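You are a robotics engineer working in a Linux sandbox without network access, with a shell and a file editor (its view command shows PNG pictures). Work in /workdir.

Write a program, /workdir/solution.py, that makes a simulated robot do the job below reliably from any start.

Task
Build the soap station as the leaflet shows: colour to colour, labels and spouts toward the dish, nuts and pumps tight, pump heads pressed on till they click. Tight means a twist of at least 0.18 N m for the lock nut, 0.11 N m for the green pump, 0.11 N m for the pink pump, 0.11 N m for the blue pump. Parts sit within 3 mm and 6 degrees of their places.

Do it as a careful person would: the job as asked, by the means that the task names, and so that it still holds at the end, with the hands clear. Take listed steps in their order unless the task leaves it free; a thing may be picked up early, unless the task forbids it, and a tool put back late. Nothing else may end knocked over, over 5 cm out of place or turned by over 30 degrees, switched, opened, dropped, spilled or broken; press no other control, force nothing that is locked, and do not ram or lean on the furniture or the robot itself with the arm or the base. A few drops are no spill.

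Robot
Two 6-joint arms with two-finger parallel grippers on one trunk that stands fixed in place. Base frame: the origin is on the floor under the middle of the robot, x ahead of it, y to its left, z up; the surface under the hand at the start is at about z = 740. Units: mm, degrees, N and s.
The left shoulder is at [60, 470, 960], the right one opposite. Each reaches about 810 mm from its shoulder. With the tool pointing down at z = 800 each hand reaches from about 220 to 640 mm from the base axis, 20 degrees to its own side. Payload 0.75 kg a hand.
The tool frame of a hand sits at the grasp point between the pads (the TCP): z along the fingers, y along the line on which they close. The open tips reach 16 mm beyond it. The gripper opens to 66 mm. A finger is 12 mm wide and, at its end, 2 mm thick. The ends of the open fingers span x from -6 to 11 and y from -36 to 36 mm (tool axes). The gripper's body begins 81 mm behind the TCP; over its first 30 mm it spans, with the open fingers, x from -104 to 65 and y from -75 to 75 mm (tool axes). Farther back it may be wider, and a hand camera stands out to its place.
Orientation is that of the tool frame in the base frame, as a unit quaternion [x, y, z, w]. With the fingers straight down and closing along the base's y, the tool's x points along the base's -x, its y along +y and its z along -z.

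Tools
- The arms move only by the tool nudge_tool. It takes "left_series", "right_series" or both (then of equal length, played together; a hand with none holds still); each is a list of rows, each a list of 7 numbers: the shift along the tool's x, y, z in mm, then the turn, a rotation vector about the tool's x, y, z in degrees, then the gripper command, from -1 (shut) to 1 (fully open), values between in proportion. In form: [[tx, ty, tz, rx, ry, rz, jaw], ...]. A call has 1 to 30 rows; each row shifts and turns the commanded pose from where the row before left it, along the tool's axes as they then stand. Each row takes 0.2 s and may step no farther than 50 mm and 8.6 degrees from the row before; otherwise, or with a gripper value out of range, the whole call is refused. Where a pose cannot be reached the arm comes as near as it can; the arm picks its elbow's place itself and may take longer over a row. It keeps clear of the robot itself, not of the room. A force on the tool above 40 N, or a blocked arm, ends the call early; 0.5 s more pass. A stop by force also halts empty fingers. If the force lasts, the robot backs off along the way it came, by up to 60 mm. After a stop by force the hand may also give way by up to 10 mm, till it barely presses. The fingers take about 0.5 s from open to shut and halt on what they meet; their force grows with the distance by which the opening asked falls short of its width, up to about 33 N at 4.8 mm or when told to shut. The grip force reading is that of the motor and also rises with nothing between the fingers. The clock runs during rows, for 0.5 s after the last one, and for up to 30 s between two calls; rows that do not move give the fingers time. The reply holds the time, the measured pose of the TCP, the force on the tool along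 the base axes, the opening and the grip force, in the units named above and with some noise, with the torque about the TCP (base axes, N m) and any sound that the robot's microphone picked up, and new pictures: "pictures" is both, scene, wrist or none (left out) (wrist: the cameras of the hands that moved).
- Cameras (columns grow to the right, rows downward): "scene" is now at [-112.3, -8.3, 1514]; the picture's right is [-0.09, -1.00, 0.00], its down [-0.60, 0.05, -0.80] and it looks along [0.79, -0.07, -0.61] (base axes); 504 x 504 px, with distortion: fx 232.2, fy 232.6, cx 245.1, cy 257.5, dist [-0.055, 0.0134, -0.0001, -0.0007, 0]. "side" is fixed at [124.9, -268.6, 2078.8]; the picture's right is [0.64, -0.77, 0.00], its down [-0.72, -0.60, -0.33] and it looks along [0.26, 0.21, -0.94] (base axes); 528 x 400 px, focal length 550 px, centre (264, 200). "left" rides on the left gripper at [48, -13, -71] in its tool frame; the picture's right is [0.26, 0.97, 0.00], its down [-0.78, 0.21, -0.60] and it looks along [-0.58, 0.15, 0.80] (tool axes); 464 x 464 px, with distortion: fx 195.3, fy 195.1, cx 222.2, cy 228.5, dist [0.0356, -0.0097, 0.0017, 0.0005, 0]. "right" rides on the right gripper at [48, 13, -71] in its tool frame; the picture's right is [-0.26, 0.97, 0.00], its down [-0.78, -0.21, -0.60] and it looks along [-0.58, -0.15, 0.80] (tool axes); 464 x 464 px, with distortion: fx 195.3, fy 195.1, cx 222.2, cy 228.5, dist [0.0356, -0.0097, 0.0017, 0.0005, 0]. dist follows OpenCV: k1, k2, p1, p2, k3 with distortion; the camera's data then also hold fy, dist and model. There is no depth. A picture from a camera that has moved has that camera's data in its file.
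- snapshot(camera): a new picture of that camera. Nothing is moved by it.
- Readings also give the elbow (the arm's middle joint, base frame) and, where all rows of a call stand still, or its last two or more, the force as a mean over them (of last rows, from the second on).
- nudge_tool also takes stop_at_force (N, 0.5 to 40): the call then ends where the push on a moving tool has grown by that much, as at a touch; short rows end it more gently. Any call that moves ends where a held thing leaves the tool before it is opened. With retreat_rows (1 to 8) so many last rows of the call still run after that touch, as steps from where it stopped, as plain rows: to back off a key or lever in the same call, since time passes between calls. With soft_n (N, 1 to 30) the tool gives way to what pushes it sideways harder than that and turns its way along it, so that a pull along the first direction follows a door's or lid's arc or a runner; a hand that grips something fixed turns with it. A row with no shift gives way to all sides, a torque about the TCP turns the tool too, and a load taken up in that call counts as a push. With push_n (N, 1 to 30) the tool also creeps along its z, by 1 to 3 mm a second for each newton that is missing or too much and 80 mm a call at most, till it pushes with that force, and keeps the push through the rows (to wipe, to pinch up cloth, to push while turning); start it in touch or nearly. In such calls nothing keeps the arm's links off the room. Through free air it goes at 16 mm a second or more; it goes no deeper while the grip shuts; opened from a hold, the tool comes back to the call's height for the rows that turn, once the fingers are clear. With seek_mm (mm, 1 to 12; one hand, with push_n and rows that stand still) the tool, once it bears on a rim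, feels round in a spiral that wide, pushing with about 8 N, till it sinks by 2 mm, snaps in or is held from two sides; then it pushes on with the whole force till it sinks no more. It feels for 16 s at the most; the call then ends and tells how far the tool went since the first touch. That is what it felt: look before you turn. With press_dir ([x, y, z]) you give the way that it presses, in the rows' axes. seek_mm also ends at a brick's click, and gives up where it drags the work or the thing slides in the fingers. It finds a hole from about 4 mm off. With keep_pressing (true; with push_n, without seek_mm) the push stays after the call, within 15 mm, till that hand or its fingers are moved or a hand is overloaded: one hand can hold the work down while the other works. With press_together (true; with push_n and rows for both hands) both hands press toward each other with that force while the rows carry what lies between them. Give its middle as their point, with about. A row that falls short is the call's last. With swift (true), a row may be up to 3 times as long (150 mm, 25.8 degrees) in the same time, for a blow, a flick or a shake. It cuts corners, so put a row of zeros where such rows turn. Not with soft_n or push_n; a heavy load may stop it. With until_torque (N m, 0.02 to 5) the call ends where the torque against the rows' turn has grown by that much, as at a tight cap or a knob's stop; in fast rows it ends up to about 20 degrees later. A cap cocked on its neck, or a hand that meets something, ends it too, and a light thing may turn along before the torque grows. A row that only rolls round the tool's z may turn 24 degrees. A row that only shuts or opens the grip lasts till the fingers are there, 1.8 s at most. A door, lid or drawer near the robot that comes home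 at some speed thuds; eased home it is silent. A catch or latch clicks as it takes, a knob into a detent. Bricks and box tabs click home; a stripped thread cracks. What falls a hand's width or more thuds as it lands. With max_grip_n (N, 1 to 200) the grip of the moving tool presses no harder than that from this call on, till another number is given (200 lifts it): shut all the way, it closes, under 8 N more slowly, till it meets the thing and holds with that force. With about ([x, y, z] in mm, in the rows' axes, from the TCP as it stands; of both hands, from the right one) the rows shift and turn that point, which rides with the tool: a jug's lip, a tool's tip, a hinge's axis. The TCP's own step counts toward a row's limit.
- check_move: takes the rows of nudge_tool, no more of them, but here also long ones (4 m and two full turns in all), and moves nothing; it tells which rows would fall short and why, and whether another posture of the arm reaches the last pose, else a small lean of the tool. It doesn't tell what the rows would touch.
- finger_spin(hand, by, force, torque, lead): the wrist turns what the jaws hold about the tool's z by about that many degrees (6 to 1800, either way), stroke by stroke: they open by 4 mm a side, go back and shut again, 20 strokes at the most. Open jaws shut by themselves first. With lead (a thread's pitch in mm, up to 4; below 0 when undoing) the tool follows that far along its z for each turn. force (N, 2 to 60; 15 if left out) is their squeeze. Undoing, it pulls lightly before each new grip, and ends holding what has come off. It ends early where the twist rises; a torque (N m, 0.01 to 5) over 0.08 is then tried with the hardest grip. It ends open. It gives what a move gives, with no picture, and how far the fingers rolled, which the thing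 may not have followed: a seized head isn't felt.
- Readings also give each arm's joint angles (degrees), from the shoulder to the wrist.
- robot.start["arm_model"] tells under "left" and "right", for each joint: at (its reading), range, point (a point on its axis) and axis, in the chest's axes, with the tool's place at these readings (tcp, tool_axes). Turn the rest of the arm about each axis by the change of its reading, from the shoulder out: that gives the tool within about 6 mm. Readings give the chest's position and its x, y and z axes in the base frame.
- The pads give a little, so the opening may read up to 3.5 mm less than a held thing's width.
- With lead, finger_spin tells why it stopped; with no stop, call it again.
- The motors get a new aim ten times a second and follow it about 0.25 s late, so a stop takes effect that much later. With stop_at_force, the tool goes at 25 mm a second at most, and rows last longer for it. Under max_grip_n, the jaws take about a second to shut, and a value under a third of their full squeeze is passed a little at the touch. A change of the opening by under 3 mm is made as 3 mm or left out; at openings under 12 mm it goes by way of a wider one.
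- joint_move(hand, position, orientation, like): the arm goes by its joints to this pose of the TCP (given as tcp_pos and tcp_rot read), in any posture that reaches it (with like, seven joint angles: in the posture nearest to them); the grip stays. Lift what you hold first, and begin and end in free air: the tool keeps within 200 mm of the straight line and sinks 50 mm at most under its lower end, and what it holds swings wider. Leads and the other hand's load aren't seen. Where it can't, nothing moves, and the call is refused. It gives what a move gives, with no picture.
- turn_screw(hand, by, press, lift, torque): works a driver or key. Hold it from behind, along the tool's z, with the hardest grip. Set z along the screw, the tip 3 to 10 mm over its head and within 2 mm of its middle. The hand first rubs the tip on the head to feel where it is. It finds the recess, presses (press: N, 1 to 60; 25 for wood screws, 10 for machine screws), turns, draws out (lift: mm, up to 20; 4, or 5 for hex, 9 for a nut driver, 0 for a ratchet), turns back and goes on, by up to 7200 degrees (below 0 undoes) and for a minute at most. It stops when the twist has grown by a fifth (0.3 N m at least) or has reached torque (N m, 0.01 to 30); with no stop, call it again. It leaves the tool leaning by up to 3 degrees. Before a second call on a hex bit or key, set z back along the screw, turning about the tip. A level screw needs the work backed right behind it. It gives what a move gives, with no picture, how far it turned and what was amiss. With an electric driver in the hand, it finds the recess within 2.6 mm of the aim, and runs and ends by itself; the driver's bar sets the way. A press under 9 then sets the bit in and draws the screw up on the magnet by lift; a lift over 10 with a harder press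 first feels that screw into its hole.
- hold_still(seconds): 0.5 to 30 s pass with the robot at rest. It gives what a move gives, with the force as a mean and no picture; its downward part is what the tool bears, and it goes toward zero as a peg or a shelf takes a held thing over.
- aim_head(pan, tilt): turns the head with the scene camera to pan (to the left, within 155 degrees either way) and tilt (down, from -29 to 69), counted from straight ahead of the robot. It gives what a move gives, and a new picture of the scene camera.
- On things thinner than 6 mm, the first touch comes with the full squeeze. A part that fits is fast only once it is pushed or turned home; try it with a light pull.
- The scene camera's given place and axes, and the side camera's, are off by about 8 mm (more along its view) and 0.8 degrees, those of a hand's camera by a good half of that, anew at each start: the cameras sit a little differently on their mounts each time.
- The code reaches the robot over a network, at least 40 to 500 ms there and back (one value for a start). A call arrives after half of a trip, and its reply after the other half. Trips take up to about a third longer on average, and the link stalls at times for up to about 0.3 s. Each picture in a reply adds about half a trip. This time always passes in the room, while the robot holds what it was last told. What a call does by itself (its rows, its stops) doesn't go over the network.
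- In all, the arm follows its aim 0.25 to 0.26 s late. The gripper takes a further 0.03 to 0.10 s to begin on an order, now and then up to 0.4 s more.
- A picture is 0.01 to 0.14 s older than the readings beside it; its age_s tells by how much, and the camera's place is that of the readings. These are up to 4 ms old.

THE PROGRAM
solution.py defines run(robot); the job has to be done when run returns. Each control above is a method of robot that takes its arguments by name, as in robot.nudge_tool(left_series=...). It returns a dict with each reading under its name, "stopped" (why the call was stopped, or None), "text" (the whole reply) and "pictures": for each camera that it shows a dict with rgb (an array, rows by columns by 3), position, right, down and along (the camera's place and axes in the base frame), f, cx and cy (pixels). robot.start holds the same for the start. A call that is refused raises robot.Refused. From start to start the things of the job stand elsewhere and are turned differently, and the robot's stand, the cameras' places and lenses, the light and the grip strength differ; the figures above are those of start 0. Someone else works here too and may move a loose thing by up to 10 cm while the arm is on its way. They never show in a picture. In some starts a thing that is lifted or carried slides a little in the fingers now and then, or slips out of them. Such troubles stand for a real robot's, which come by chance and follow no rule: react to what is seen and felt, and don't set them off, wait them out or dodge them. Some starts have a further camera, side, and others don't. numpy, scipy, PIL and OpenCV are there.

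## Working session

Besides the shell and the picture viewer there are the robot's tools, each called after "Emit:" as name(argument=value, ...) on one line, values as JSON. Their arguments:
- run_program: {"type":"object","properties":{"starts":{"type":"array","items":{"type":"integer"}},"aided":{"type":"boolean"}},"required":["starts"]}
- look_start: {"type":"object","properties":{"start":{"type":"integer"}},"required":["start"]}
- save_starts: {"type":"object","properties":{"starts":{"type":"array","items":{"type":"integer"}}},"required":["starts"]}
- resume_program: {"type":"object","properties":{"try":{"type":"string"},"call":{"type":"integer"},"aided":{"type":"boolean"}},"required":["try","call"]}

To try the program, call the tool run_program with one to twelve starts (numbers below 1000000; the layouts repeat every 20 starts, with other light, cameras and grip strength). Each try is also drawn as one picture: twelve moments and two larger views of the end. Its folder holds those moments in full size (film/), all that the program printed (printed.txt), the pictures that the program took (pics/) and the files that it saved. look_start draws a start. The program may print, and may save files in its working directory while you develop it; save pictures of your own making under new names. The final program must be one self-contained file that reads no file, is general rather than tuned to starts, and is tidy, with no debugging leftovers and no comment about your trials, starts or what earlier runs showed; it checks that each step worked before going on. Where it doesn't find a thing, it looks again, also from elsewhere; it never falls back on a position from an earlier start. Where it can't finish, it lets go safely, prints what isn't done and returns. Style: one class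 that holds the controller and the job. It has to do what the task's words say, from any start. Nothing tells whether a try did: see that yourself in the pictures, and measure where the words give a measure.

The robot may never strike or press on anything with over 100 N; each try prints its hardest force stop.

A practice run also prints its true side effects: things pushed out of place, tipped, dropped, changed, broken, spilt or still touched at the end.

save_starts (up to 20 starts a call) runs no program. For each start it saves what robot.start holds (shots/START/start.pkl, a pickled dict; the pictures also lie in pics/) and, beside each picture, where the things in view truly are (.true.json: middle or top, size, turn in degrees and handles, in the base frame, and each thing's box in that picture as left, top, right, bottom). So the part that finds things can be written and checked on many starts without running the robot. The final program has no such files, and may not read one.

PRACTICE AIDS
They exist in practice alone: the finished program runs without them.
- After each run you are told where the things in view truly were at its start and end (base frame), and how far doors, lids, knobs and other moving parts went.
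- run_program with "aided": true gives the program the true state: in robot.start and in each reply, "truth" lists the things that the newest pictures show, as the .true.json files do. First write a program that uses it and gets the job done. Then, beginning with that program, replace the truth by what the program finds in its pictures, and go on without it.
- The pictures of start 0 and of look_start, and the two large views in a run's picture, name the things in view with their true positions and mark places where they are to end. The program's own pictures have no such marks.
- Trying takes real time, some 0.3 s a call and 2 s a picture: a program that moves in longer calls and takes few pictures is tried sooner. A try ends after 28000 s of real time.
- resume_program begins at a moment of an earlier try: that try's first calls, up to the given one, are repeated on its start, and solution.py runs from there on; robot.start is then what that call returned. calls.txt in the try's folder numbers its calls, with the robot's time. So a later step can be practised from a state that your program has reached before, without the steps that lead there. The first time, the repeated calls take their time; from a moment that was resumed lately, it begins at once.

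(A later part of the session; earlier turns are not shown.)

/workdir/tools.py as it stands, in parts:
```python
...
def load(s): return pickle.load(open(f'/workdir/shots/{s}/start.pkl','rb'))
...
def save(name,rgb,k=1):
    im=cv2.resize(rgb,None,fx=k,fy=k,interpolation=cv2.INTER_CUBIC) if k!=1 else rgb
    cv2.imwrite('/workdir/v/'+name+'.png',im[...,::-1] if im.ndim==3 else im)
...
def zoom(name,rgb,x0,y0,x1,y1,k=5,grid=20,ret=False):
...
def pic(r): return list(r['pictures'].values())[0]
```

```bash
cd /workdir && cat src/a_geom.py && cat src/b_vision.py
```

```text
import itertools
from types import SimpleNamespace as Record

import cv2
import numpy as np
from scipy.optimize import least_squares
from scipy.spatial.transform import Rotation

# ---------------------------------------------------------------- geometry (mm, degrees)

X, Y, Z = np.eye(3)
RAD = np.pi / 180
inv = np.linalg.inv
norm = np.linalg.norm


def unit(v):
    v = np.asarray(v, float)
    return v / (norm(v, axis=-1, keepdims=True) + 1e-12)


def wrap(angle, period=360):
    return (angle + period / 2) % period - period / 2


def frame(rotation=np.eye(3), position=(0, 0, 0)):
    pose = np.eye(4)
    pose[:3, :3], pose[:3, 3] = rotation, position
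    return pose


def shift(x=0, y=0, z=0):
    return frame(position=(x, y, z))


def turn(axis, angle=1):
    return frame(cv2.Rodrigues(np.asarray(axis, float) * (angle * RAD))[0])


def twist(v):
    """The small motion [shift, rotation vector] as a pose."""
    return shift(*v[:3]) @ turn(v[3:])


def untwist(pose):
    return np.r_[pose[:3, 3], Rotation.from_matrix(pose[:3, :3]).as_rotvec(degrees=True)]


def upright(x, y, z, yaw=0):
    return shift(x, y, z) @ turn(Z, yaw)


def yaw_of(pose):
    return np.arctan2(pose[1, 0] - pose[0, 1], pose[0, 0] + pose[1, 1]) / RAD


def bearing(v):
    return np.arctan2(v[1], v[0]) / RAD


def heading(angle):
    return np.array([np.cos(angle * RAD), np.sin(angle * RAD), 0])


def angle_between(a, b):
    return np.arccos(np.clip(unit(a) @ unit(b), -1, 1)) / RAD


def place(pose, points):
    return np.asarray(points, float) @ pose[:3, :3].T + pose[:3, 3]


def adjoint(pose):
    """Carries a small motion from a frame's own axes to those that the frame is given in."""
    a = np.zeros((6, 6))
    a[:3, :3] = a[3:, 3:] = pose[:3, :3]
    a[:3, 3:] = np.cross(pose[:3, 3], pose[:3, :3].T).T * RAD
    return a


def spread(sigmas, pose=np.eye(4)):
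    """Covariance of small motions with these deviations along and about the axes of pose."""
    a = adjoint(pose) * np.asarray(sigmas, float)
    return a @ a.T


# ---------------------------------------------------------------- the arms' kinematics

UPPER_ARM, FOREARM, HAND = 305.9, 300.0, 199.75


def links(shoulder, q):
    """The frames after each of the six joints, and that of the tool."""
    steps = (turn(Z, q[0]), turn(Y, q[1]), shift(z=UPPER_ARM) @ turn(Y, q[2]),
             shift(z=FOREARM) @ turn(Z, q[3]), turn(Y, q[4]), turn(Z, q[5]), shift(z=HAND))
    return list(itertools.accumulate(steps, np.matmul, initial=shift(*shoulder)))[1:]


def forward(shoulder, q):
    return links(shoulder, q)[-1]


def inverse(shoulder, tool):
    """Joint angles for a tool pose; out of reach, the elbow comes out straight."""
    w = tool[:3, 3] - tool[:3, 2] * HAND - shoulder
    bend = np.arccos(np.clip((w @ w - UPPER_ARM ** 2 - FOREARM ** 2) / (2 * UPPER_ARM * FOREARM), -1, 1))
    lean = (np.arctan2(np.hypot(w[0], w[1]), w[2])
            - np.arctan2(FOREARM * np.sin(bend), UPPER_ARM + FOREARM * np.cos(bend)))
    m = (turn(Z, bearing(w)) @ turn(Y, (lean + bend) / RAD)).T[:3, :3] @ tool[:3, :3]
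    return np.array([np.arctan2(w[1], w[0]), lean, bend, np.arctan2(m[1, 2], m[0, 2]),
                     np.arccos(np.clip(m[2, 2], -1, 1)), np.arctan2(m[2, 1], -m[2, 0])]) / RAD


# ---------------------------------------------------------------- outlines of things
# An outline is a table of samples along a thing's edges. Each has a point, the edge's direction,
# the normals of the two faces that meet there, the radius of the rounding between them, and the
# colour contrast that is expected across it: against the background, and between the two faces.

NONE = (0, 0, 0, 0)
BRIGHT = (1 / 75, 1 / 75, 1 / 75, 0)
FAINT = (1 / 40, 1 / 40, 1 / 40, 0)
DARK = (-1 / 50, -1 / 50, -1 / 50, 0)
EITHER = (1 / 50, 1 / 50, 1 / 50, 1)
WOOD = (1 / 25, 0, -1 / 25, 0)
HUE = {'green': (-1 / 22, 1 / 15, -1 / 47, 0), 'pink': (1 / 22, -1 / 22, 0, 0), 'blue': (-1 / 22, 0, 1 / 22, 0)}


def edge(a, b, face, other, outer, crease=NONE, radius=0.0, step=3.0):
    a, b = np.array(a, float), np.array(b, float)
    count = max(1, round(norm(b - a) / step))
    points = a + np.outer((np.arange(count) + 0.5) / count, b - a)
    return np.c_[points, np.tile(np.r_[unit(b - a), face, other, radius, outer, crease], (count, 1))]


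def ring(centre, radius, face, outer, crease=NONE, hole=False, rounding=0.0, step=2.5):
    """The rim of a disc or of a hole in a face that looks up (face 1) or down (face -1)."""
    count = max(12, round(2 * np.pi * radius / step))
    rows = []
    for angle in np.arange(count) * 360 / count:
        out = heading(angle)
        wall = -out if hole else out
        rows.append(np.r_[centre + out * radius - rounding * (wall + face * Z), np.cross(Z, out),
                          face * Z, wall, rounding, outer, crease])
    return np.array(rows)


def rectangle(x, y, z, face, outer, crease=NONE, hole=False, radius=0.0, corner=1.5, step=3.0):
    """The rim of a rectangular face or of a hole in a face; x and y are its extents."""
    s, rows = -1 if hole else 1, []
    for side, i in ((-1, 0), (1, 1)):
        level, across, along = z - face * radius, y[i] - side * s * radius, x[i] - side * s * radius
        rows.append(edge((x[0] + corner, across, level), (x[1] - corner, across, level),
                         face * Z, side * s * Y, outer, crease, radius, step))
        rows.append(edge((along, y[0] + corner, level), (along, y[1] - corner, level),
                         face * Z, side * s * X, outer, crease, radius, step))
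    return np.vstack(rows)


def corners(x, y, z, outer, radius=0.0, step=3.0):
    """The four upright edges of a box."""
    return np.vstack([edge((x[i] - a * radius, y[j] - b * radius, z[0]), (x[i] - a * radius, y[j] - b * radius, z[1]),
                           a * X, b * Y, outer, NONE, radius, step)
                      for (i, a), (j, b) in itertools.product(((0, -1), (1, 1)), repeat=2)])


def barrel(x, y, z, radius, outer, step=2.5):
    """The sides of an upright cylinder."""
    return corners((x - radius, x + radius), (y - radius, y + radius), z, outer, radius, step)


def box(x, y, z):
    return Record(low=np.array([x[0], y[0], z[0]], float), high=np.array([x[1], y[1], z[1]], float), round=False)


def cylinder(x, y, z, radius):
    return Record(low=np.array([x - radius, y - radius, z[0]], float),
                  high=np.array([x + radius, y + radius, z[1]], float), round=True)


def shape(edges, solids):
    return Record(edges=np.vstack(edges), solids=solids)


def hidden(solids, points, eye, grow=-0.4):
    """Which of the points lie behind one of the solids, seen from the eye."""
    ray, result = eye - points + 1e-9, np.zeros(len(points), bool)
    for solid in solids:
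        low, high = solid.low - grow, solid.high + grow
        a, b = (low - points) / ray, (high - points) / ray
        enter, leave = np.minimum(a, b).max(1), np.maximum(a, b).min(1)
        if solid.round:
            p, d = points[:, :2] - (low + high)[:2] / 2, ray[:, :2]
            dd, pd = (d * d).sum(1), (p * d).sum(1)
            root = pd * pd - dd * ((p * p).sum(1) - ((high - low)[0] / 2) ** 2)
            half = np.sqrt(np.maximum(root, 0))
            enter, leave = np.maximum(enter, (-pd - half) / dd), np.minimum(leave, (-pd + half) / dd)
        result |= (leave > np.maximum(enter, 0)) & (enter < 1)
    return result


def visible_edges(model, eye):
    """Point, direction, inward direction and contrast of the samples that show from the eye."""
    e = model.edges
    centre, along, face, other, radius = e[:, :3], e[:, 3:6], e[:, 6:9], e[:, 9:12], e[:, 12:13]
    sight = unit(eye - centre)
    first, second = (face * sight).sum(1) > 0, (other * sight).sum(1) > 0
    outer = first != second
    out = unit(np.cross(along, sight))
    out *= np.sign((out * (face + other)).sum(1, keepdims=True))
    points = centre + radius * np.where(outer[:, None], out, unit(face + other))
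    inward = np.where(outer[:, None], -out, -other)
    cue = np.where(outer[:, None], e[:, 13:17], e[:, 17:21])
    keep = (first | second) & cue.any(1)
    keep[keep] = ~hidden(model.solids, points[keep], eye)
    return points[keep], along[keep], inward[keep], cue[keep]


# ---------------------------------------------------------------- pictures

GAMMA = 2.2


def make_view(picture):
    fy = picture.get('fy', picture['f'])
    axes = Rotation.from_matrix(np.array([picture['right'], picture['down'], picture['along']]).T).as_matrix()
    rgb = np.asarray(picture['rgb'], np.float32)
    return Record(rgb=rgb, light=cv2.GaussianBlur((rgb / 255) ** GAMMA, (0, 0), 0.6), blurred={},
                  pose=frame(axes, picture['position']), covered=np.zeros(rgb.shape[:2], np.float32),
                  matrix=np.array([[picture['f'], 0, picture['cx']], [0, fy, picture['cy']], [0, 0, 1]]),
                  dist=np.asarray(picture.get('dist', np.zeros(5)), float), things=[])


def pixels(view, points):
    """Where points, given in the camera's frame, show in the picture."""
    depth = np.maximum(points[..., 2], 1e-3)
    x, y = np.clip(points[..., 0] / depth, -1.6, 1.6), np.clip(points[..., 1] / depth, -1.6, 1.6)
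    k1, k2, p1, p2, k3 = view.dist
    r2 = x * x + y * y
    gain = 1 + r2 * (k1 + r2 * (k2 + r2 * k3))
    u = x * gain + 2 * p1 * x * y + p2 * (r2 + 2 * x * x)
    v = y * gain + p1 * (r2 + 2 * y * y) + 2 * p2 * x * y
    return np.stack([u, v], -1) * view.matrix.diagonal()[:2] + view.matrix[:2, 2]


def rays(view, uv):
    flat = cv2.undistortPoints(np.asarray(uv, float).reshape(-1, 1, 2), view.matrix, view.dist).reshape(-1, 2)
    return np.c_[flat, np.ones(len(flat))]


def on_level(view, uv, z):
    """The points at height z that show at these pixels."""
    ray = rays(view, uv) @ view.pose[:3, :3].T
    return view.pose[:3, 3] + ray * (z - view.pose[2, 3]) / np.minimum(ray[:, 2:], -1e-3)


def lookup(image, uv, outside=None):
    grid = np.asarray(uv, np.float32).reshape(len(uv), -1, 2)
    border = (dict(borderMode=cv2.BORDER_REPLICATE) if outside is None
              else dict(borderMode=cv2.BORDER_CONSTANT, borderValue=(outside,) * 4))
    return cv2.remap(image, grid, None, cv2.INTER_LINEAR, **border).reshape(uv.shape[:-1] + image.shape[2:])


def blurred(view, sigma):
    if sigma not in view.blurred:
        view.blurred[sigma] = cv2.GaussianBlur(view.rgb, (0, 0), sigma)
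    return view.blurred[sigma]


def in_sight(view, points, behind=()):
    """Which points (camera frame) are in the picture and clear of the fingers and of other things."""
    uv = pixels(view, points)
    clear = (points[:, 2] > 10) & (lookup(view.covered, uv, 1) < 0.5)
    clear &= (uv > 3).all(1) & (uv < np.array(view.rgb.shape[1::-1]) - 4).all(1)
    for model, pose in behind:
        back = inv(pose)
        clear &= ~hidden(model.solids, place(back, points), back[:3, 3], 1.5)
    return clear


def project_edges(view, model, pose, behind):
    """A model's visible samples in the picture: pixel, inward normal, contrast, and motion per unit twist."""
    points, along, inward, cue = visible_edges(model, inv(pose)[:3, 3])
    if len(points):
        keep = in_sight(view, place(pose, points), behind)
        points, along, inward, cue = points[keep], along[keep], inward[keep], cue[keep]
    if len(points) < 6:
        return None
    uv = pixels(view, place(pose, points))
    slope = np.stack([pixels(view, place(pose, points + 0.1 * axis)) - uv for axis in (X, Y, Z)], -1) / 0.1
    tangent = np.einsum('nij,nj->ni', slope, along)
    normal = unit(tangent[:, ::-1] * (1, -1))
    normal *= np.sign(np.einsum('ni,nij,nj->n', normal, slope, inward))[:, None]
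    motion = np.concatenate([slope, np.cross(points[:, None], slope) * RAD], -1)
    return Record(uv=uv, normal=normal, cue=cue, motion=motion, points=points,
                  weight=np.minimum(norm(tangent, axis=1), 1.0))


def contrast(image, uv, normal, cue, gap):
    """The contrast across the edge at uv (samples by trials), in units of a plain edge."""
    step = normal[:, None] * gap
    value = np.einsum('nkc,nc->nk', lookup(image, uv + step) - lookup(image, uv - step), cue[:, :3])
    return np.where(cue[:, 3:] > 0, np.abs(value), value)


def search_pose(view, model, pose, cov, behind=()):
    """Searches the poses that cov allows for the one whose outline best lies on the picture's edges."""
    rng = np.random.default_rng(0)
    start, root = pose, np.linalg.cholesky(cov + 1e-9 * np.eye(6))
    mean, factor = np.zeros(6), np.eye(6) * 1.2
    for _ in range(7):
        pose = start @ twist(root @ mean)
        seen = project_edges(view, model, pose, behind)
        if seen is None:
            break
        pick = slice(None, None, len(seen.uv) // 130 + 1)
        motion = seen.motion[pick] @ root
        reach = np.sqrt(((motion @ factor) ** 2).sum((1, 2)).mean())
        if reach < 0.8:
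            break
        sigma = float(np.clip(round(reach / 5), 1, 4))
        trials = rng.standard_normal((900, 6)) @ factor.T
        trials[0] = 0
        uv = seen.uv[pick, None] + (motion @ trials.T).transpose(0, 2, 1)
        value = contrast(blurred(view, sigma), uv, seen.normal[pick], seen.cue[pick], 1.2 * sigma)
        value = value / (np.abs(value) + 1) * (1 - lookup(view.covered, uv, 1))
        score = np.average(value, 0, seen.weight[pick]) - 0.004 * ((mean + trials) ** 2).sum(1)
        best = trials[np.argsort(-score)[:25]]
        centre = best[:3].mean(0)
        factor = np.linalg.cholesky(0.6 * (best - centre).T @ (best - centre) / len(best) + 0.05 * factor @ factor.T)
        mean = mean + centre
    return start @ twist(root @ mean)


def find_edges(view, seen, reach):
    """For each sample: how far inward the picture's edge lies (pixels), and how plain it is (0 to 1)."""
    offsets = np.arange(-reach - 1.5, reach + 1.75, 0.5)
    uv = seen.uv[:, None] + offsets[:, None] * seen.normal[:, None]
    side = seen.normal[:, None, ::-1] * (1, -1)
    light = sum(lookup(view.light, uv + k * side) for k in (-1, 0, 1)) / 3
    inner, outer = light[:, 4:], light[:, :-4]
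    seeming, linear = (np.einsum('nkc,nc->nk', step, seen.cue[:, :3]) for step in (
        255 * (inner ** (1 / GAMMA) - outer ** (1 / GAMMA)), inner - outer))
    seeming, linear = (np.where(seen.cue[:, 3:] > 0, np.abs(a), a) for a in (seeming, linear))
    before, mid, after, seeming = linear[:, :-2], linear[:, 1:-1], linear[:, 2:], seeming[:, 1:-1]
    peak = (mid >= before) & (mid > after) & (seeming > 0.2) & (lookup(view.covered, uv[:, 3:-3], 1) < 0.5)
    plain = np.where(peak, seeming / (np.abs(seeming) + 1), 0)
    k = np.argmax(plain * np.exp(-0.5 * (offsets[3:-3] / reach) ** 2), 1)
    before, mid, after, plain = (a[np.arange(len(k)), k] for a in (before, mid, after, plain))
    return offsets[k + 3] + np.clip(0.25 * (after - before) / np.maximum(2 * mid - before - after, 1e-9), -1, 1), plain


def fit_pose(view, model, pose, cov, behind=(), search=True):
    """Fits a model to a picture, from a pose (camera frame) whose covariance is cov (model frame).

    The result tells the pose, its covariance, what the picture alone says of it (info), the share of
    the outline that was found, and how far the pose lies from the one expected (in deviations).
    """
    expected, prior = pose, inv(cov + 1e-8 * np.eye(6))
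    if search:
        pose = search_pose(view, model, pose, cov, behind)
    for reach in (4, 3, 2.5, 2):
        seen = project_edges(view, model, pose, behind)
        if seen is None:
            return Record(pose=expected, cov=cov, info=np.zeros((6, 6)), pull=np.zeros(6), share=0.0, count=0, off=0.0)
        offset, plain = find_edges(view, seen, reach)
        slope = np.einsum('ni,nij->nj', seen.normal, seen.motion)
        away, step = untwist(inv(expected) @ pose), np.zeros(6)
        for _ in range(4):
            miss = offset - slope @ step
            weight = 2 * seen.weight * plain / (1 + (miss / (0.3 * reach)) ** 2) ** 2
            info = (slope.T * weight) @ slope
            step = np.linalg.solve(info + prior, slope.T @ (weight * offset) - prior @ away)
        pose = pose @ twist(step)
    away = untwist(inv(expected) @ pose)
    found = np.minimum(2.5 * plain, 1) * (np.abs(miss) < 1.0)
    return Record(pose=pose, cov=inv(info + prior), info=info, pull=slope.T @ (weight * miss),
                  share=np.average(found, 0, seen.weight), count=(found * seen.weight).sum(),
                  off=np.sqrt(away @ prior @ away))
```

```bash
cd /workdir && cat dev.py && cat tools.py && cat solution.py
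```

```text
import glob
for _f in sorted(glob.glob('/workdir/src/[a-c]_*.py')): exec(compile(open(_f).read(),_f,'exec'))
import pickle, json, time
from tools import load, truth, save, sheet, zoom, pic
np.set_printoptions(precision=2,suppress=True,linewidth=200)
SH={'left':np.array([60,470,960.]),'right':np.array([60,-470,960.])}
def tcp(r,h): return frame(Rotation.from_quat(r[h+'_tcp_rot']).as_matrix(),r[h+'_tcp_pos'])
def draw(view,items,k=3,crop=True,behind=(),size=None):
    S=[project_edges(view,m,p,behind) for m,p in items]; S=[s for s in S if s is not None]
    im=cv2.resize(view.rgb.clip(0,255).astype('uint8'),None,fx=k,fy=k,interpolation=cv2.INTER_CUBIC)
    for s in S:
        o,pl=find_edges(view,s,2)
        for (u,v),a,b in zip(s.uv,o,pl):
            cv2.circle(im,(int((u+.5)*k),int((v+.5)*k)),1,(0,255,255) if b>.2 and abs(a)<1 else (255,0,0),-1)
    if crop and S:
        uv=np.vstack([s.uv for s in S]); c=(uv.min(0)+uv.max(0))/2; r=(uv.max(0)-uv.min(0)).max()/2+12
        im=cv2.getRectSubPix(im,(int(2*r*k),int(2*r*k)),tuple(float(x) for x in (c*k).round()))
    if size: im=cv2.resize(im,(size,size),interpolation=cv2.INTER_AREA if im.shape[0]>size else cv2.INTER_CUBIC)
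    return im
def darkmask(view):
    m=(blurred(view,1).max(2)<62).astype('uint8'); m=cv2.morphologyEx(m,cv2.MORPH_OPEN,np.ones((7,7)))
    view.covered=cv2.dilate(m,np.ones((9,9))).astype('float32')
def stand_model(h1=16,h2=30,yb=5,pitch=57,ps=22.85,py=35,rl=76.25,r0=-57.2,r1=-10.8,px=106,zs=95,rp=6,rt=3.8,zt=119,ol=119.8,ow=64.9):
    e=[rectangle((-ol,ol),(yb,ow),h2,1,BRIGHT,BRIGHT),
       edge((-119,-ow,h1),(119,-ow,h1),Z,-Y,BRIGHT,BRIGHT)]
    for s in (-1,1):
        e+=[edge((s*ol,-64,h1),(s*ol,yb-1,h1),Z,s*X,BRIGHT,BRIGHT),barrel(s*px,py,(34,zs-2),rp,EITHER),barrel(s*px,py,(zs+4,zt-3),rt,EITHER)]
    e+=[rectangle((x-ps,x+ps),(py-ps,py+ps),h2,1,BRIGHT,BRIGHT,hole=True) for x in (-pitch,0,pitch)]
    e+=[rectangle((-rl,rl),(r0,r1),h1,1,FAINT,FAINT,hole=True)]
    return shape(e,[box((-120,120),(-65,65),(0,h1)),box((-120,120),(yb,65),(0,h2))]+[cylinder(s*px,py,(0,zs),rp) for s in (-1,1)]+[cylinder(s*px,py,(0,zt),rt) for s in (-1,1)])
from scipy.spatial import cKDTree
import inspect
def refine_dims(fn,names,obs,rounds=3,fixed={},bias=True):
    """obs: list of [view,pose,cov,behind]; poses are refitted (prior: the given pose), dims updated"""
    g={k:p.default for k,p in inspect.signature(fn).parameters.items()}; g.update(fixed)
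    for it in range(rounds):
        M=fn(**g); Ms=[fn(**{**g,k:g[k]+.002}) for k in names]
        n=len(names)+1; H=np.eye(n)*.05; b=np.zeros(n); rms=[]
        if not bias: H[-1,-1]=1e9
        for v,T,cov,beh in obs:
            f=fit_pose(v,M,T,cov,beh,search=False); s=project_edges(v,M,f.pose,beh)
            if s is None: continue
            o,pl=find_edges(v,s,2.5); w=2*s.weight*pl/(1+(o/.9)**2)**2
            A=np.einsum('ni,nij->nj',s.normal,s.motion); B=[]
            for m in Ms:
                P=visible_edges(m,inv(f.pose)[:3,3])[0]; d,i=cKDTree(P).query(s.points)
                B.append(np.where(d<.02,np.einsum('nj,nj->n',A[:,:3],P[i]-s.points)/.002,0))
            B=np.array(B+[(s.cue[:,3]==0)*np.sign(s.cue[:,:3].sum(1).round(3))]).T
            Pi=inv(cov+1e-8*np.eye(6)); away=untwist(inv(T)@f.pose)
            Haa=inv((A.T*w)@A+Pi); Hab=(A.T*w)@B
            H+=(B.T*w)@B-Hab.T@Haa@Hab; b+=B.T@(w*o)-Hab.T@Haa@(A.T@(w*o)-Pi@away); rms.append(np.sqrt((w*o*o).sum()/w.sum()))
        d=np.linalg.solve(H,b); sd=np.sqrt(np.diag(inv(H)))
        for k,x in zip(names,d): g[k]+=x
        print(' '.join('%s=%.2f(%.2f)'%(k,g[k],e) for k,e in zip(names,sd)),'bias %.2f'%d[-1],'rms %.2f'%np.mean(rms))
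    return g
import pickle, json, glob, numpy as np, cv2
def load(s): return pickle.load(open(f'/workdir/shots/{s}/start.pkl','rb'))
def truth(s):
    T={}
    for f in sorted(glob.glob(f'/workdir/shots/{s}/pics/*.true.json')):
        for t in json.load(open(f))['things']:
            k=(t['name'],tuple(t['centre']))
            T[k]=t
    return list(T.values())
def save(name,rgb,k=1):
    im=cv2.resize(rgb,None,fx=k,fy=k,interpolation=cv2.INTER_CUBIC) if k!=1 else rgb
    cv2.imwrite('/workdir/v/'+name+'.png',im[...,::-1] if im.ndim==3 else im)
def rays(p,uv):
    uv=np.asarray(uv,float).reshape(-1,1,2)
    K=np.array([[p['f'],0,p['cx']],[0,p.get('fy',p['f']),p['cy']],[0,0,1]])
    n=cv2.undistortPoints(uv,K,np.asarray(p.get('dist',np.zeros(5)),float)).reshape(-1,2)
    return n[:,:1]*p['right']+n[:,1:]*p['down']+p['along']
def onz(p,uv,z):
    r=rays(p,uv); return p['position']+r*((z-p['position'][2])/r[:,2:])
def sheet(name,l,cols=3,k=1.4,flip=True,labels=None):
    o=[]
    for i,im in enumerate(l):
        im=np.ascontiguousarray(im[::-1,::-1] if flip else im).copy()
        cv2.putText(im,str(labels[i] if labels is not None else i),(5,20),0,0.6,(255,255,0),2); o.append(im)
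    while len(o)%cols: o.append(o[0]*0)
    save(name,np.vstack([np.hstack(o[i:i+cols]) for i in range(0,len(o),cols)]),k)
def zoom(name,rgb,x0,y0,x1,y1,k=5,grid=20,ret=False):
    c=cv2.resize(rgb[y0:y1,x0:x1],None,fx=k,fy=k,interpolation=cv2.INTER_CUBIC)
    if grid:
      for x in range((x0//grid+1)*grid,x1,grid):
        X=int((x-x0+.5)*k); cv2.line(c,(X,0),(X,8),(255,255,0)); cv2.putText(c,str(x),(X-12,20),0,.4,(255,255,0))
      for y in range((y0//grid+1)*grid,y1,grid):
        Y=int((y-y0+.5)*k); cv2.line(c,(0,Y),(8,Y),(255,255,0)); cv2.putText(c,str(y),(10,Y+4),0,.4,(255,255,0))
    if ret: return c
    save(name,c)
def pic(r): return list(r['pictures'].values())[0]
import numpy as np, pickle
from scipy.spatial.transform import Rotation as Ro
np.set_printoptions(precision=2,suppress=True,linewidth=200)
def rot(axis,deg):
    return Ro.from_rotvec(np.asarray(axis,float)*deg,degrees=True).as_matrix()
def frame(R=np.eye(3),p=(0,0,0)):
    T=np.eye(4); T[:3,:3]=R; T[:3,3]=p; return T
X,Y,Z=np.eye(3)
UP,FORE,HAND=np.hypot(300,60),300.,199.75
BEND=np.degrees(np.arctan2(60,300))
def fk(sh,q):
    # q: yaw, upper arm lean from vertical, elbow bend, forearm roll, wrist pitch, roll
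    R=rot(Z,q[0])@rot(Y,q[1]); p=sh+R[:,2]*UP
    R=R@rot(Y,q[2]); p=p+R[:,2]*FORE
    R=R@rot(Z,q[3])@rot(Y,q[4])@rot(Z,q[5])
    return frame(R,p+R[:,2]*HAND)
def ik(sh,T):
    w=T[:3,3]-T[:3,2]*HAND-sh; d=np.linalg.norm(w)
    c=np.clip((d*d-UP*UP-FORE*FORE)/(2*UP*FORE),-1,1); e=np.arccos(c)
    a=np.arctan2(np.hypot(w[0],w[1]),w[2])-np.arctan2(FORE*np.sin(e),UP+FORE*c)
    q=np.degrees([np.arctan2(w[1],w[0]),a,e])
    M=(rot(Z,q[0])@rot(Y,q[1]+q[2])).T@T[:3,:3]
    return np.r_[q,np.degrees([np.arctan2(M[1,2],M[0,2]),np.arccos(M[2,2]),np.arctan2(M[2,1],-M[2,0])])]
SH={'left':np.array([60,470,960.]),'right':np.array([60,-470,960.])}
def tcp(r,h): return frame(Ro.from_quat(r[h+'_tcp_rot']).as_matrix(),r[h+'_tcp_pos'])
def pose(p,yaw=0,tilt=0): return frame(rot(Z,yaw)@rot(Y,180-tilt),p)
def run(robot):
    rng=np.random.default_rng(2); log=[robot.start]
    S=np.array([t for t in robot.start['truth'] if 'station stand' in t['name']][0]['centre']); S[2]=760
    def jm(h,T):
        return robot.joint_move(hand=h,position=T[:3,3].tolist(),orientation=Ro.from_matrix(T[:3,:3]).as_quat().tolist())
    jm('left',pose([330,520,1050])); jm('right',pose([330,-520,1050]))
    for h,s in (('left',1),('right',-1)):
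        for g in (1,0,-1,1):
            r=robot.nudge_tool(**{h+'_series':[[0,0,0,0,0,0,g]]*2},pictures='wrist'); r['hand']=h; log.append(r)
        poses=[]
        while len(poses)<26:
            T=pose([rng.uniform(200,560),s*rng.uniform(-80,330),rng.uniform(935,1050)])
            T[:3,:3]=rot([*rng.normal(0,1,2),0],13)@rot(Z,rng.uniform(-170,170))@T[:3,:3]
            q=ik(SH[h],T)
            if q[2]<22 or abs(q[5])>160 or q[4]>120 or T[2,2]>-.85: continue
            c=np.linalg.inv(T)@np.r_[S,1]; d=c[:3]-[48,-13*s,-71]
            if d@np.array([-.45,.1*s,.89])/np.linalg.norm(d)<.97 or np.linalg.norm(d)>400: continue
            poses.append(T)
        for T in poses:
            try: jm(h,T)
            except robot.Refused as e: print(e); continue
            r=robot.nudge_tool(**{h+'_series':[[0,0,0,0,0,0,1]]*2},pictures='wrist'); r['hand']=h; r['cmd']=T; log.append(r)
        jm(h,pose([330,520*s,1050]))
    pickle.dump(log,open('log.pkl','wb'))
```

View /workdir/start0/pics/000_scene.png

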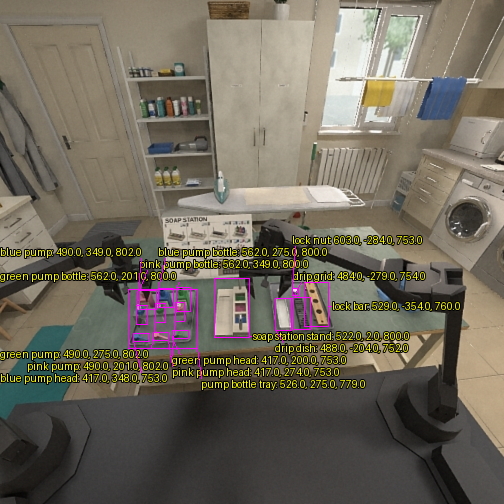

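View /workdir/v/s20.png

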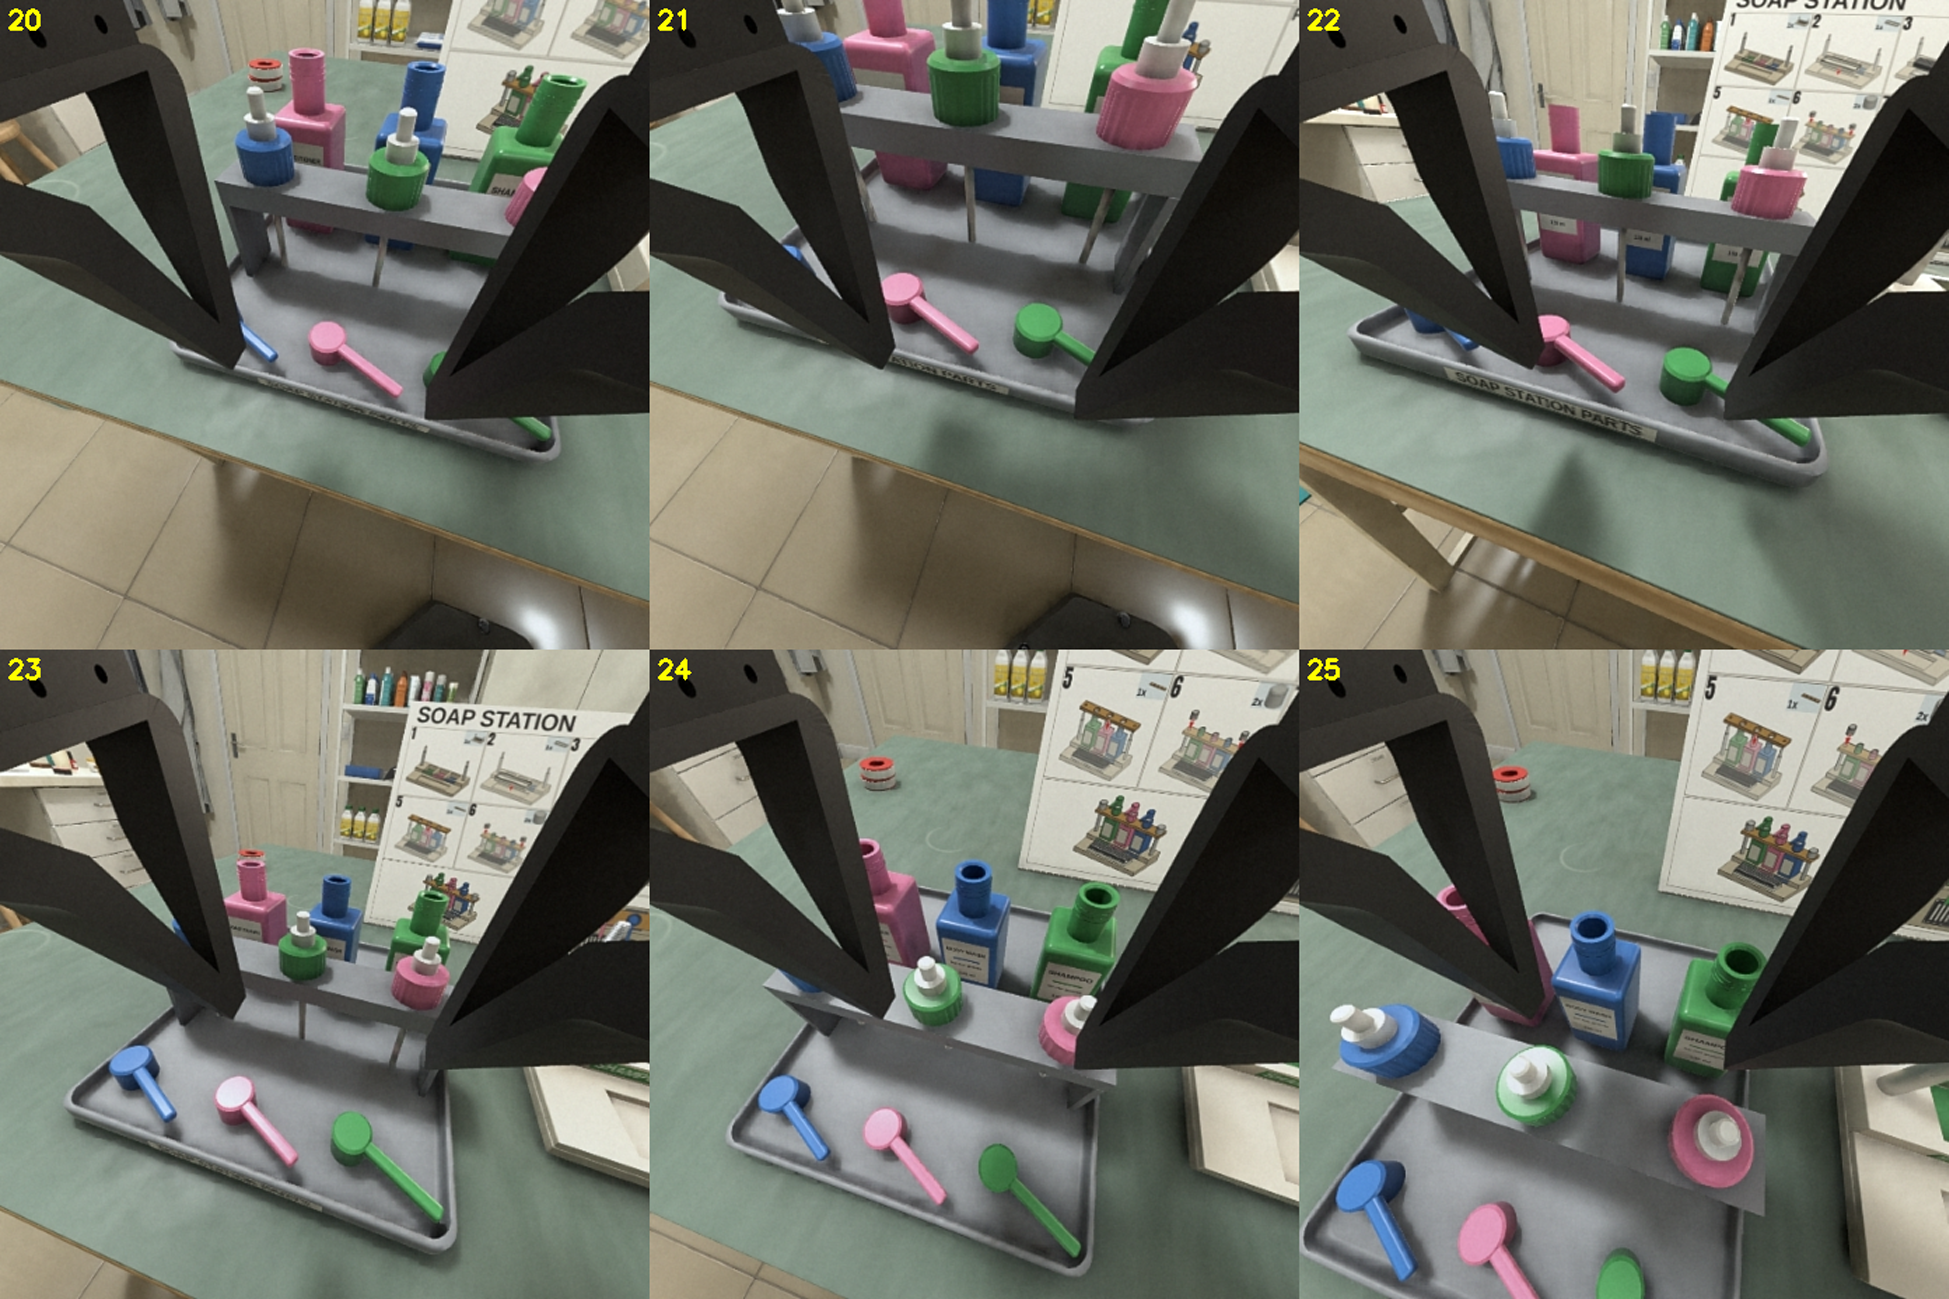

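View /workdir/v/s2.png

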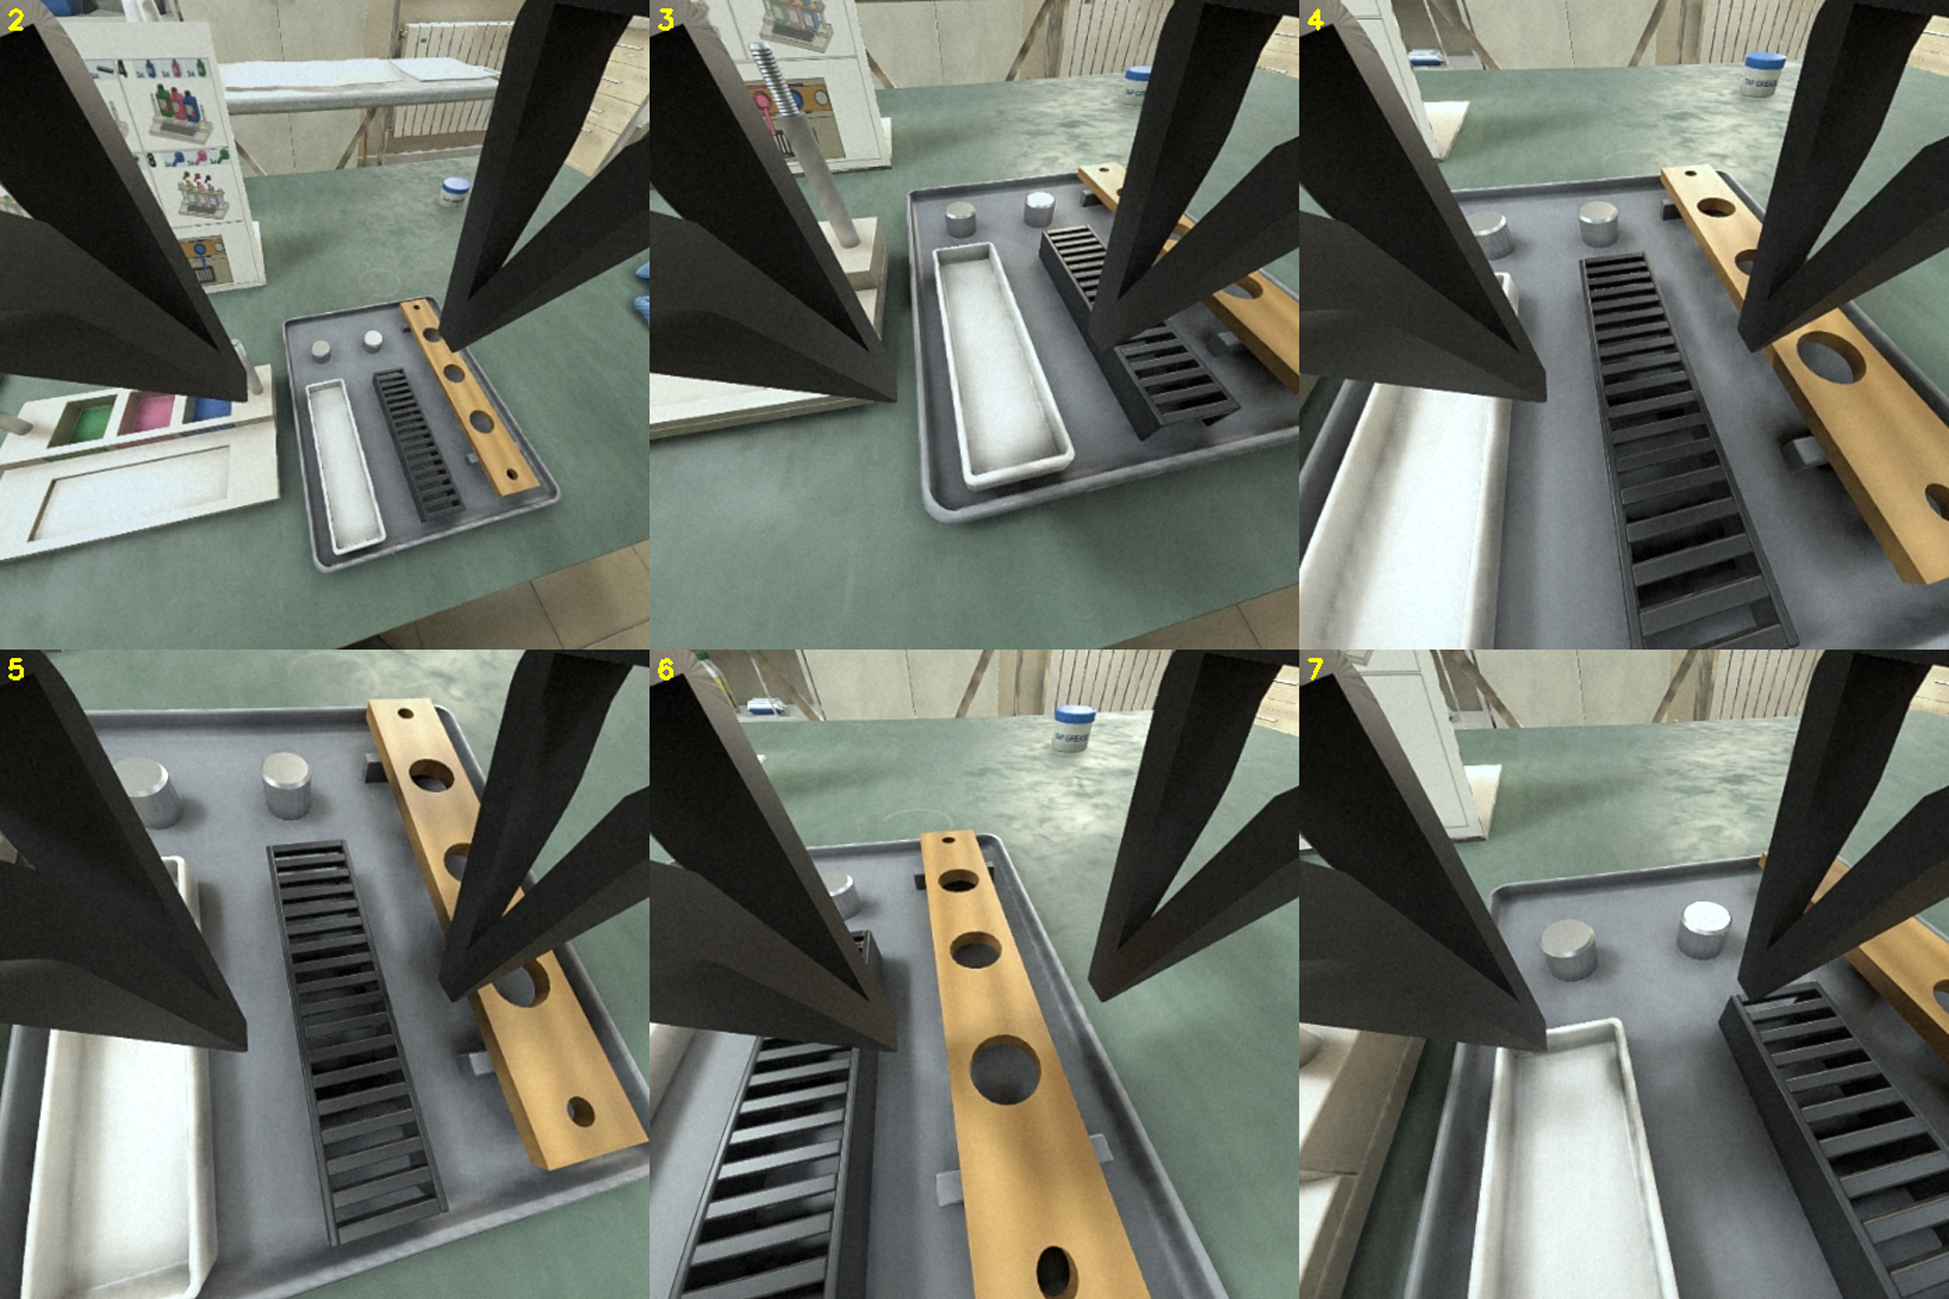

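```bash
cd /workdir && cat a5.py && cat > t1.py <<'E'
from dev import *
L=pickle.load(open('runs/006_start41/log.pkl','rb'))
ims=[]
for i in (1,2,3):
    im=pic(L[i])['rgb']; g=(255*(im/255.)**.55).astype('uint8')
    ims.append(zoom('a',g,0,150,464,464,k=2,grid=40,ret=True)); print(L[i]['left_grip_width'])
R=[r for r in L[1:] if r['hand']=='right']
for r in R[:3]:
    im=pic(r)['rgb']; g=(255*(im/255.)**.55).astype('uint8')
    ims.append(zoom('a',g,0,150,464,464,k=2,grid=40,ret=True)); print(r['right_grip_width'])
save('a',np.hstack([np.vstack(ims[:3]),np.vstack(ims[3:])]))
E
python t1.py
```

```text
from dev import *
F=pickle.load(open('fits.pkl','rb'))
def torques(sh,q):
    Ls=links(sh,q); ax=[Ls[0][:3,2],Ls[1][:3,1],Ls[2][:3,1],Ls[3][:3,2],Ls[4][:3,1],Ls[5][:3,2]]
    pts=[(place(Ls[1],[0,0,190]),.8,1),(place(Ls[2],[0,0,150]),.75,2),(place(Ls[5],[-8,0,90]),.9,5)]
    return np.array([sum(m*9.81e-3*np.cross(p-Ls[j][:3,3],-Z)@ax[j] for p,m,k in pts if k>=j) for j in range(6)])
groups={'off':(6,3),'mount':(6,[6,6,6,1,1,1]),'base':(6,[5,5,5,1,1,1]),'flex':(6,2),'play':(6,1),'len':(3,5),'gain':(6,.02),'fric':(6,1),'wr':(6,[5,5,5,3,3,3]),'wb':(3,4),'sin':(12,1.5)}
def model(o,P):
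    sh=SH[o['h']]; q=o['q']; t=o['tau']
    qq=q+P['off']+P['flex']*t+P['play']*np.tanh(t/.03)+P['gain']*(q-[0,45,45,0,80,0])+P['fric']*np.tanh((q-o['qc']-[0,1.1,.5,0,0,0])/.15)+P['sin'][:6]*np.sin(q*RAD)+P['sin'][6:]*np.cos(q*RAD)
    Ls=links(sh,qq); T=Ls[4]@twist(P['wr'])@inv(Ls[4])@Ls[6]
    T=shift(*(P['len'][0]*Ls[1][:3,2]+P['len'][1]*Ls[2][:3,2]))@T
    T[:3,:3]=turn(P['wb'])[:3,:3]@T[:3,:3]
    return shift(*sh)@twist(P['base'])@shift(*-sh)@T@o['mount']@twist(P['mount'])
def run(use,verbose=False):
  print('==',use)
  for s in F:
    for h in SH:
        O=[o for o in F[s] if o['h']==h and o['fit'].share>.75]
        for o in O:
            if 'q' not in o:
                T=tcp(o['r'],h); o['q']=inverse(SH[h],T); o['qc']=inverse(SH[h],o['r']['cmd']); o['tau']=torques(SH[h],o['q']); o['mount']=inv(T)@o['cam']
                o['W']=np.linalg.cholesky(inv(o['fit'].cov+spread([.1,.1,.1,.03,.03,.03],inv(o['fit'].pose)))).T
        def un(x):
            P={k:np.zeros(n) for k,(n,_) in groups.items()}; i=3
            for k in use: n,sd=groups[k]; P[k]=x[i:i+n]*sd; i+=n
            return P
        def err(x): 
            P=un(x); return [untwist(inv(o['fit'].pose)@inv(model(o,P))@o['S']@upright(x[0]*.4,x[1]*.4,0,x[2]*.3)) for o in O]
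        def res(x): return np.r_[np.concatenate([o['W']@e for o,e in zip(O,err(x))]),x]
        r=least_squares(res,np.zeros(3+sum(groups[k][0] for k in use)),max_nfev=6)
        e=np.array(err(r.x)); print(s,h,'chi %.2f'%np.sqrt((r.fun**2).mean()),e.std(0),*( ['%s %s'%(k,un(r.x)[k]) for k in use] if verbose else []))
if __name__=='__main__':
  run(['off','mount'],True)
  run(['off','mount','flex'],True)
  run(['off','mount','flex','base'])
  run(['off','mount','flex','wb'],True)
  run(['off','mount','flex','wr'])
  run(['off','mount','flex','play'])
  run(['off','mount','flex','fric'])
  run(['off','mount','flex','gain'])
65.9
33.0
0.0
65.9
33.0
0.0
```

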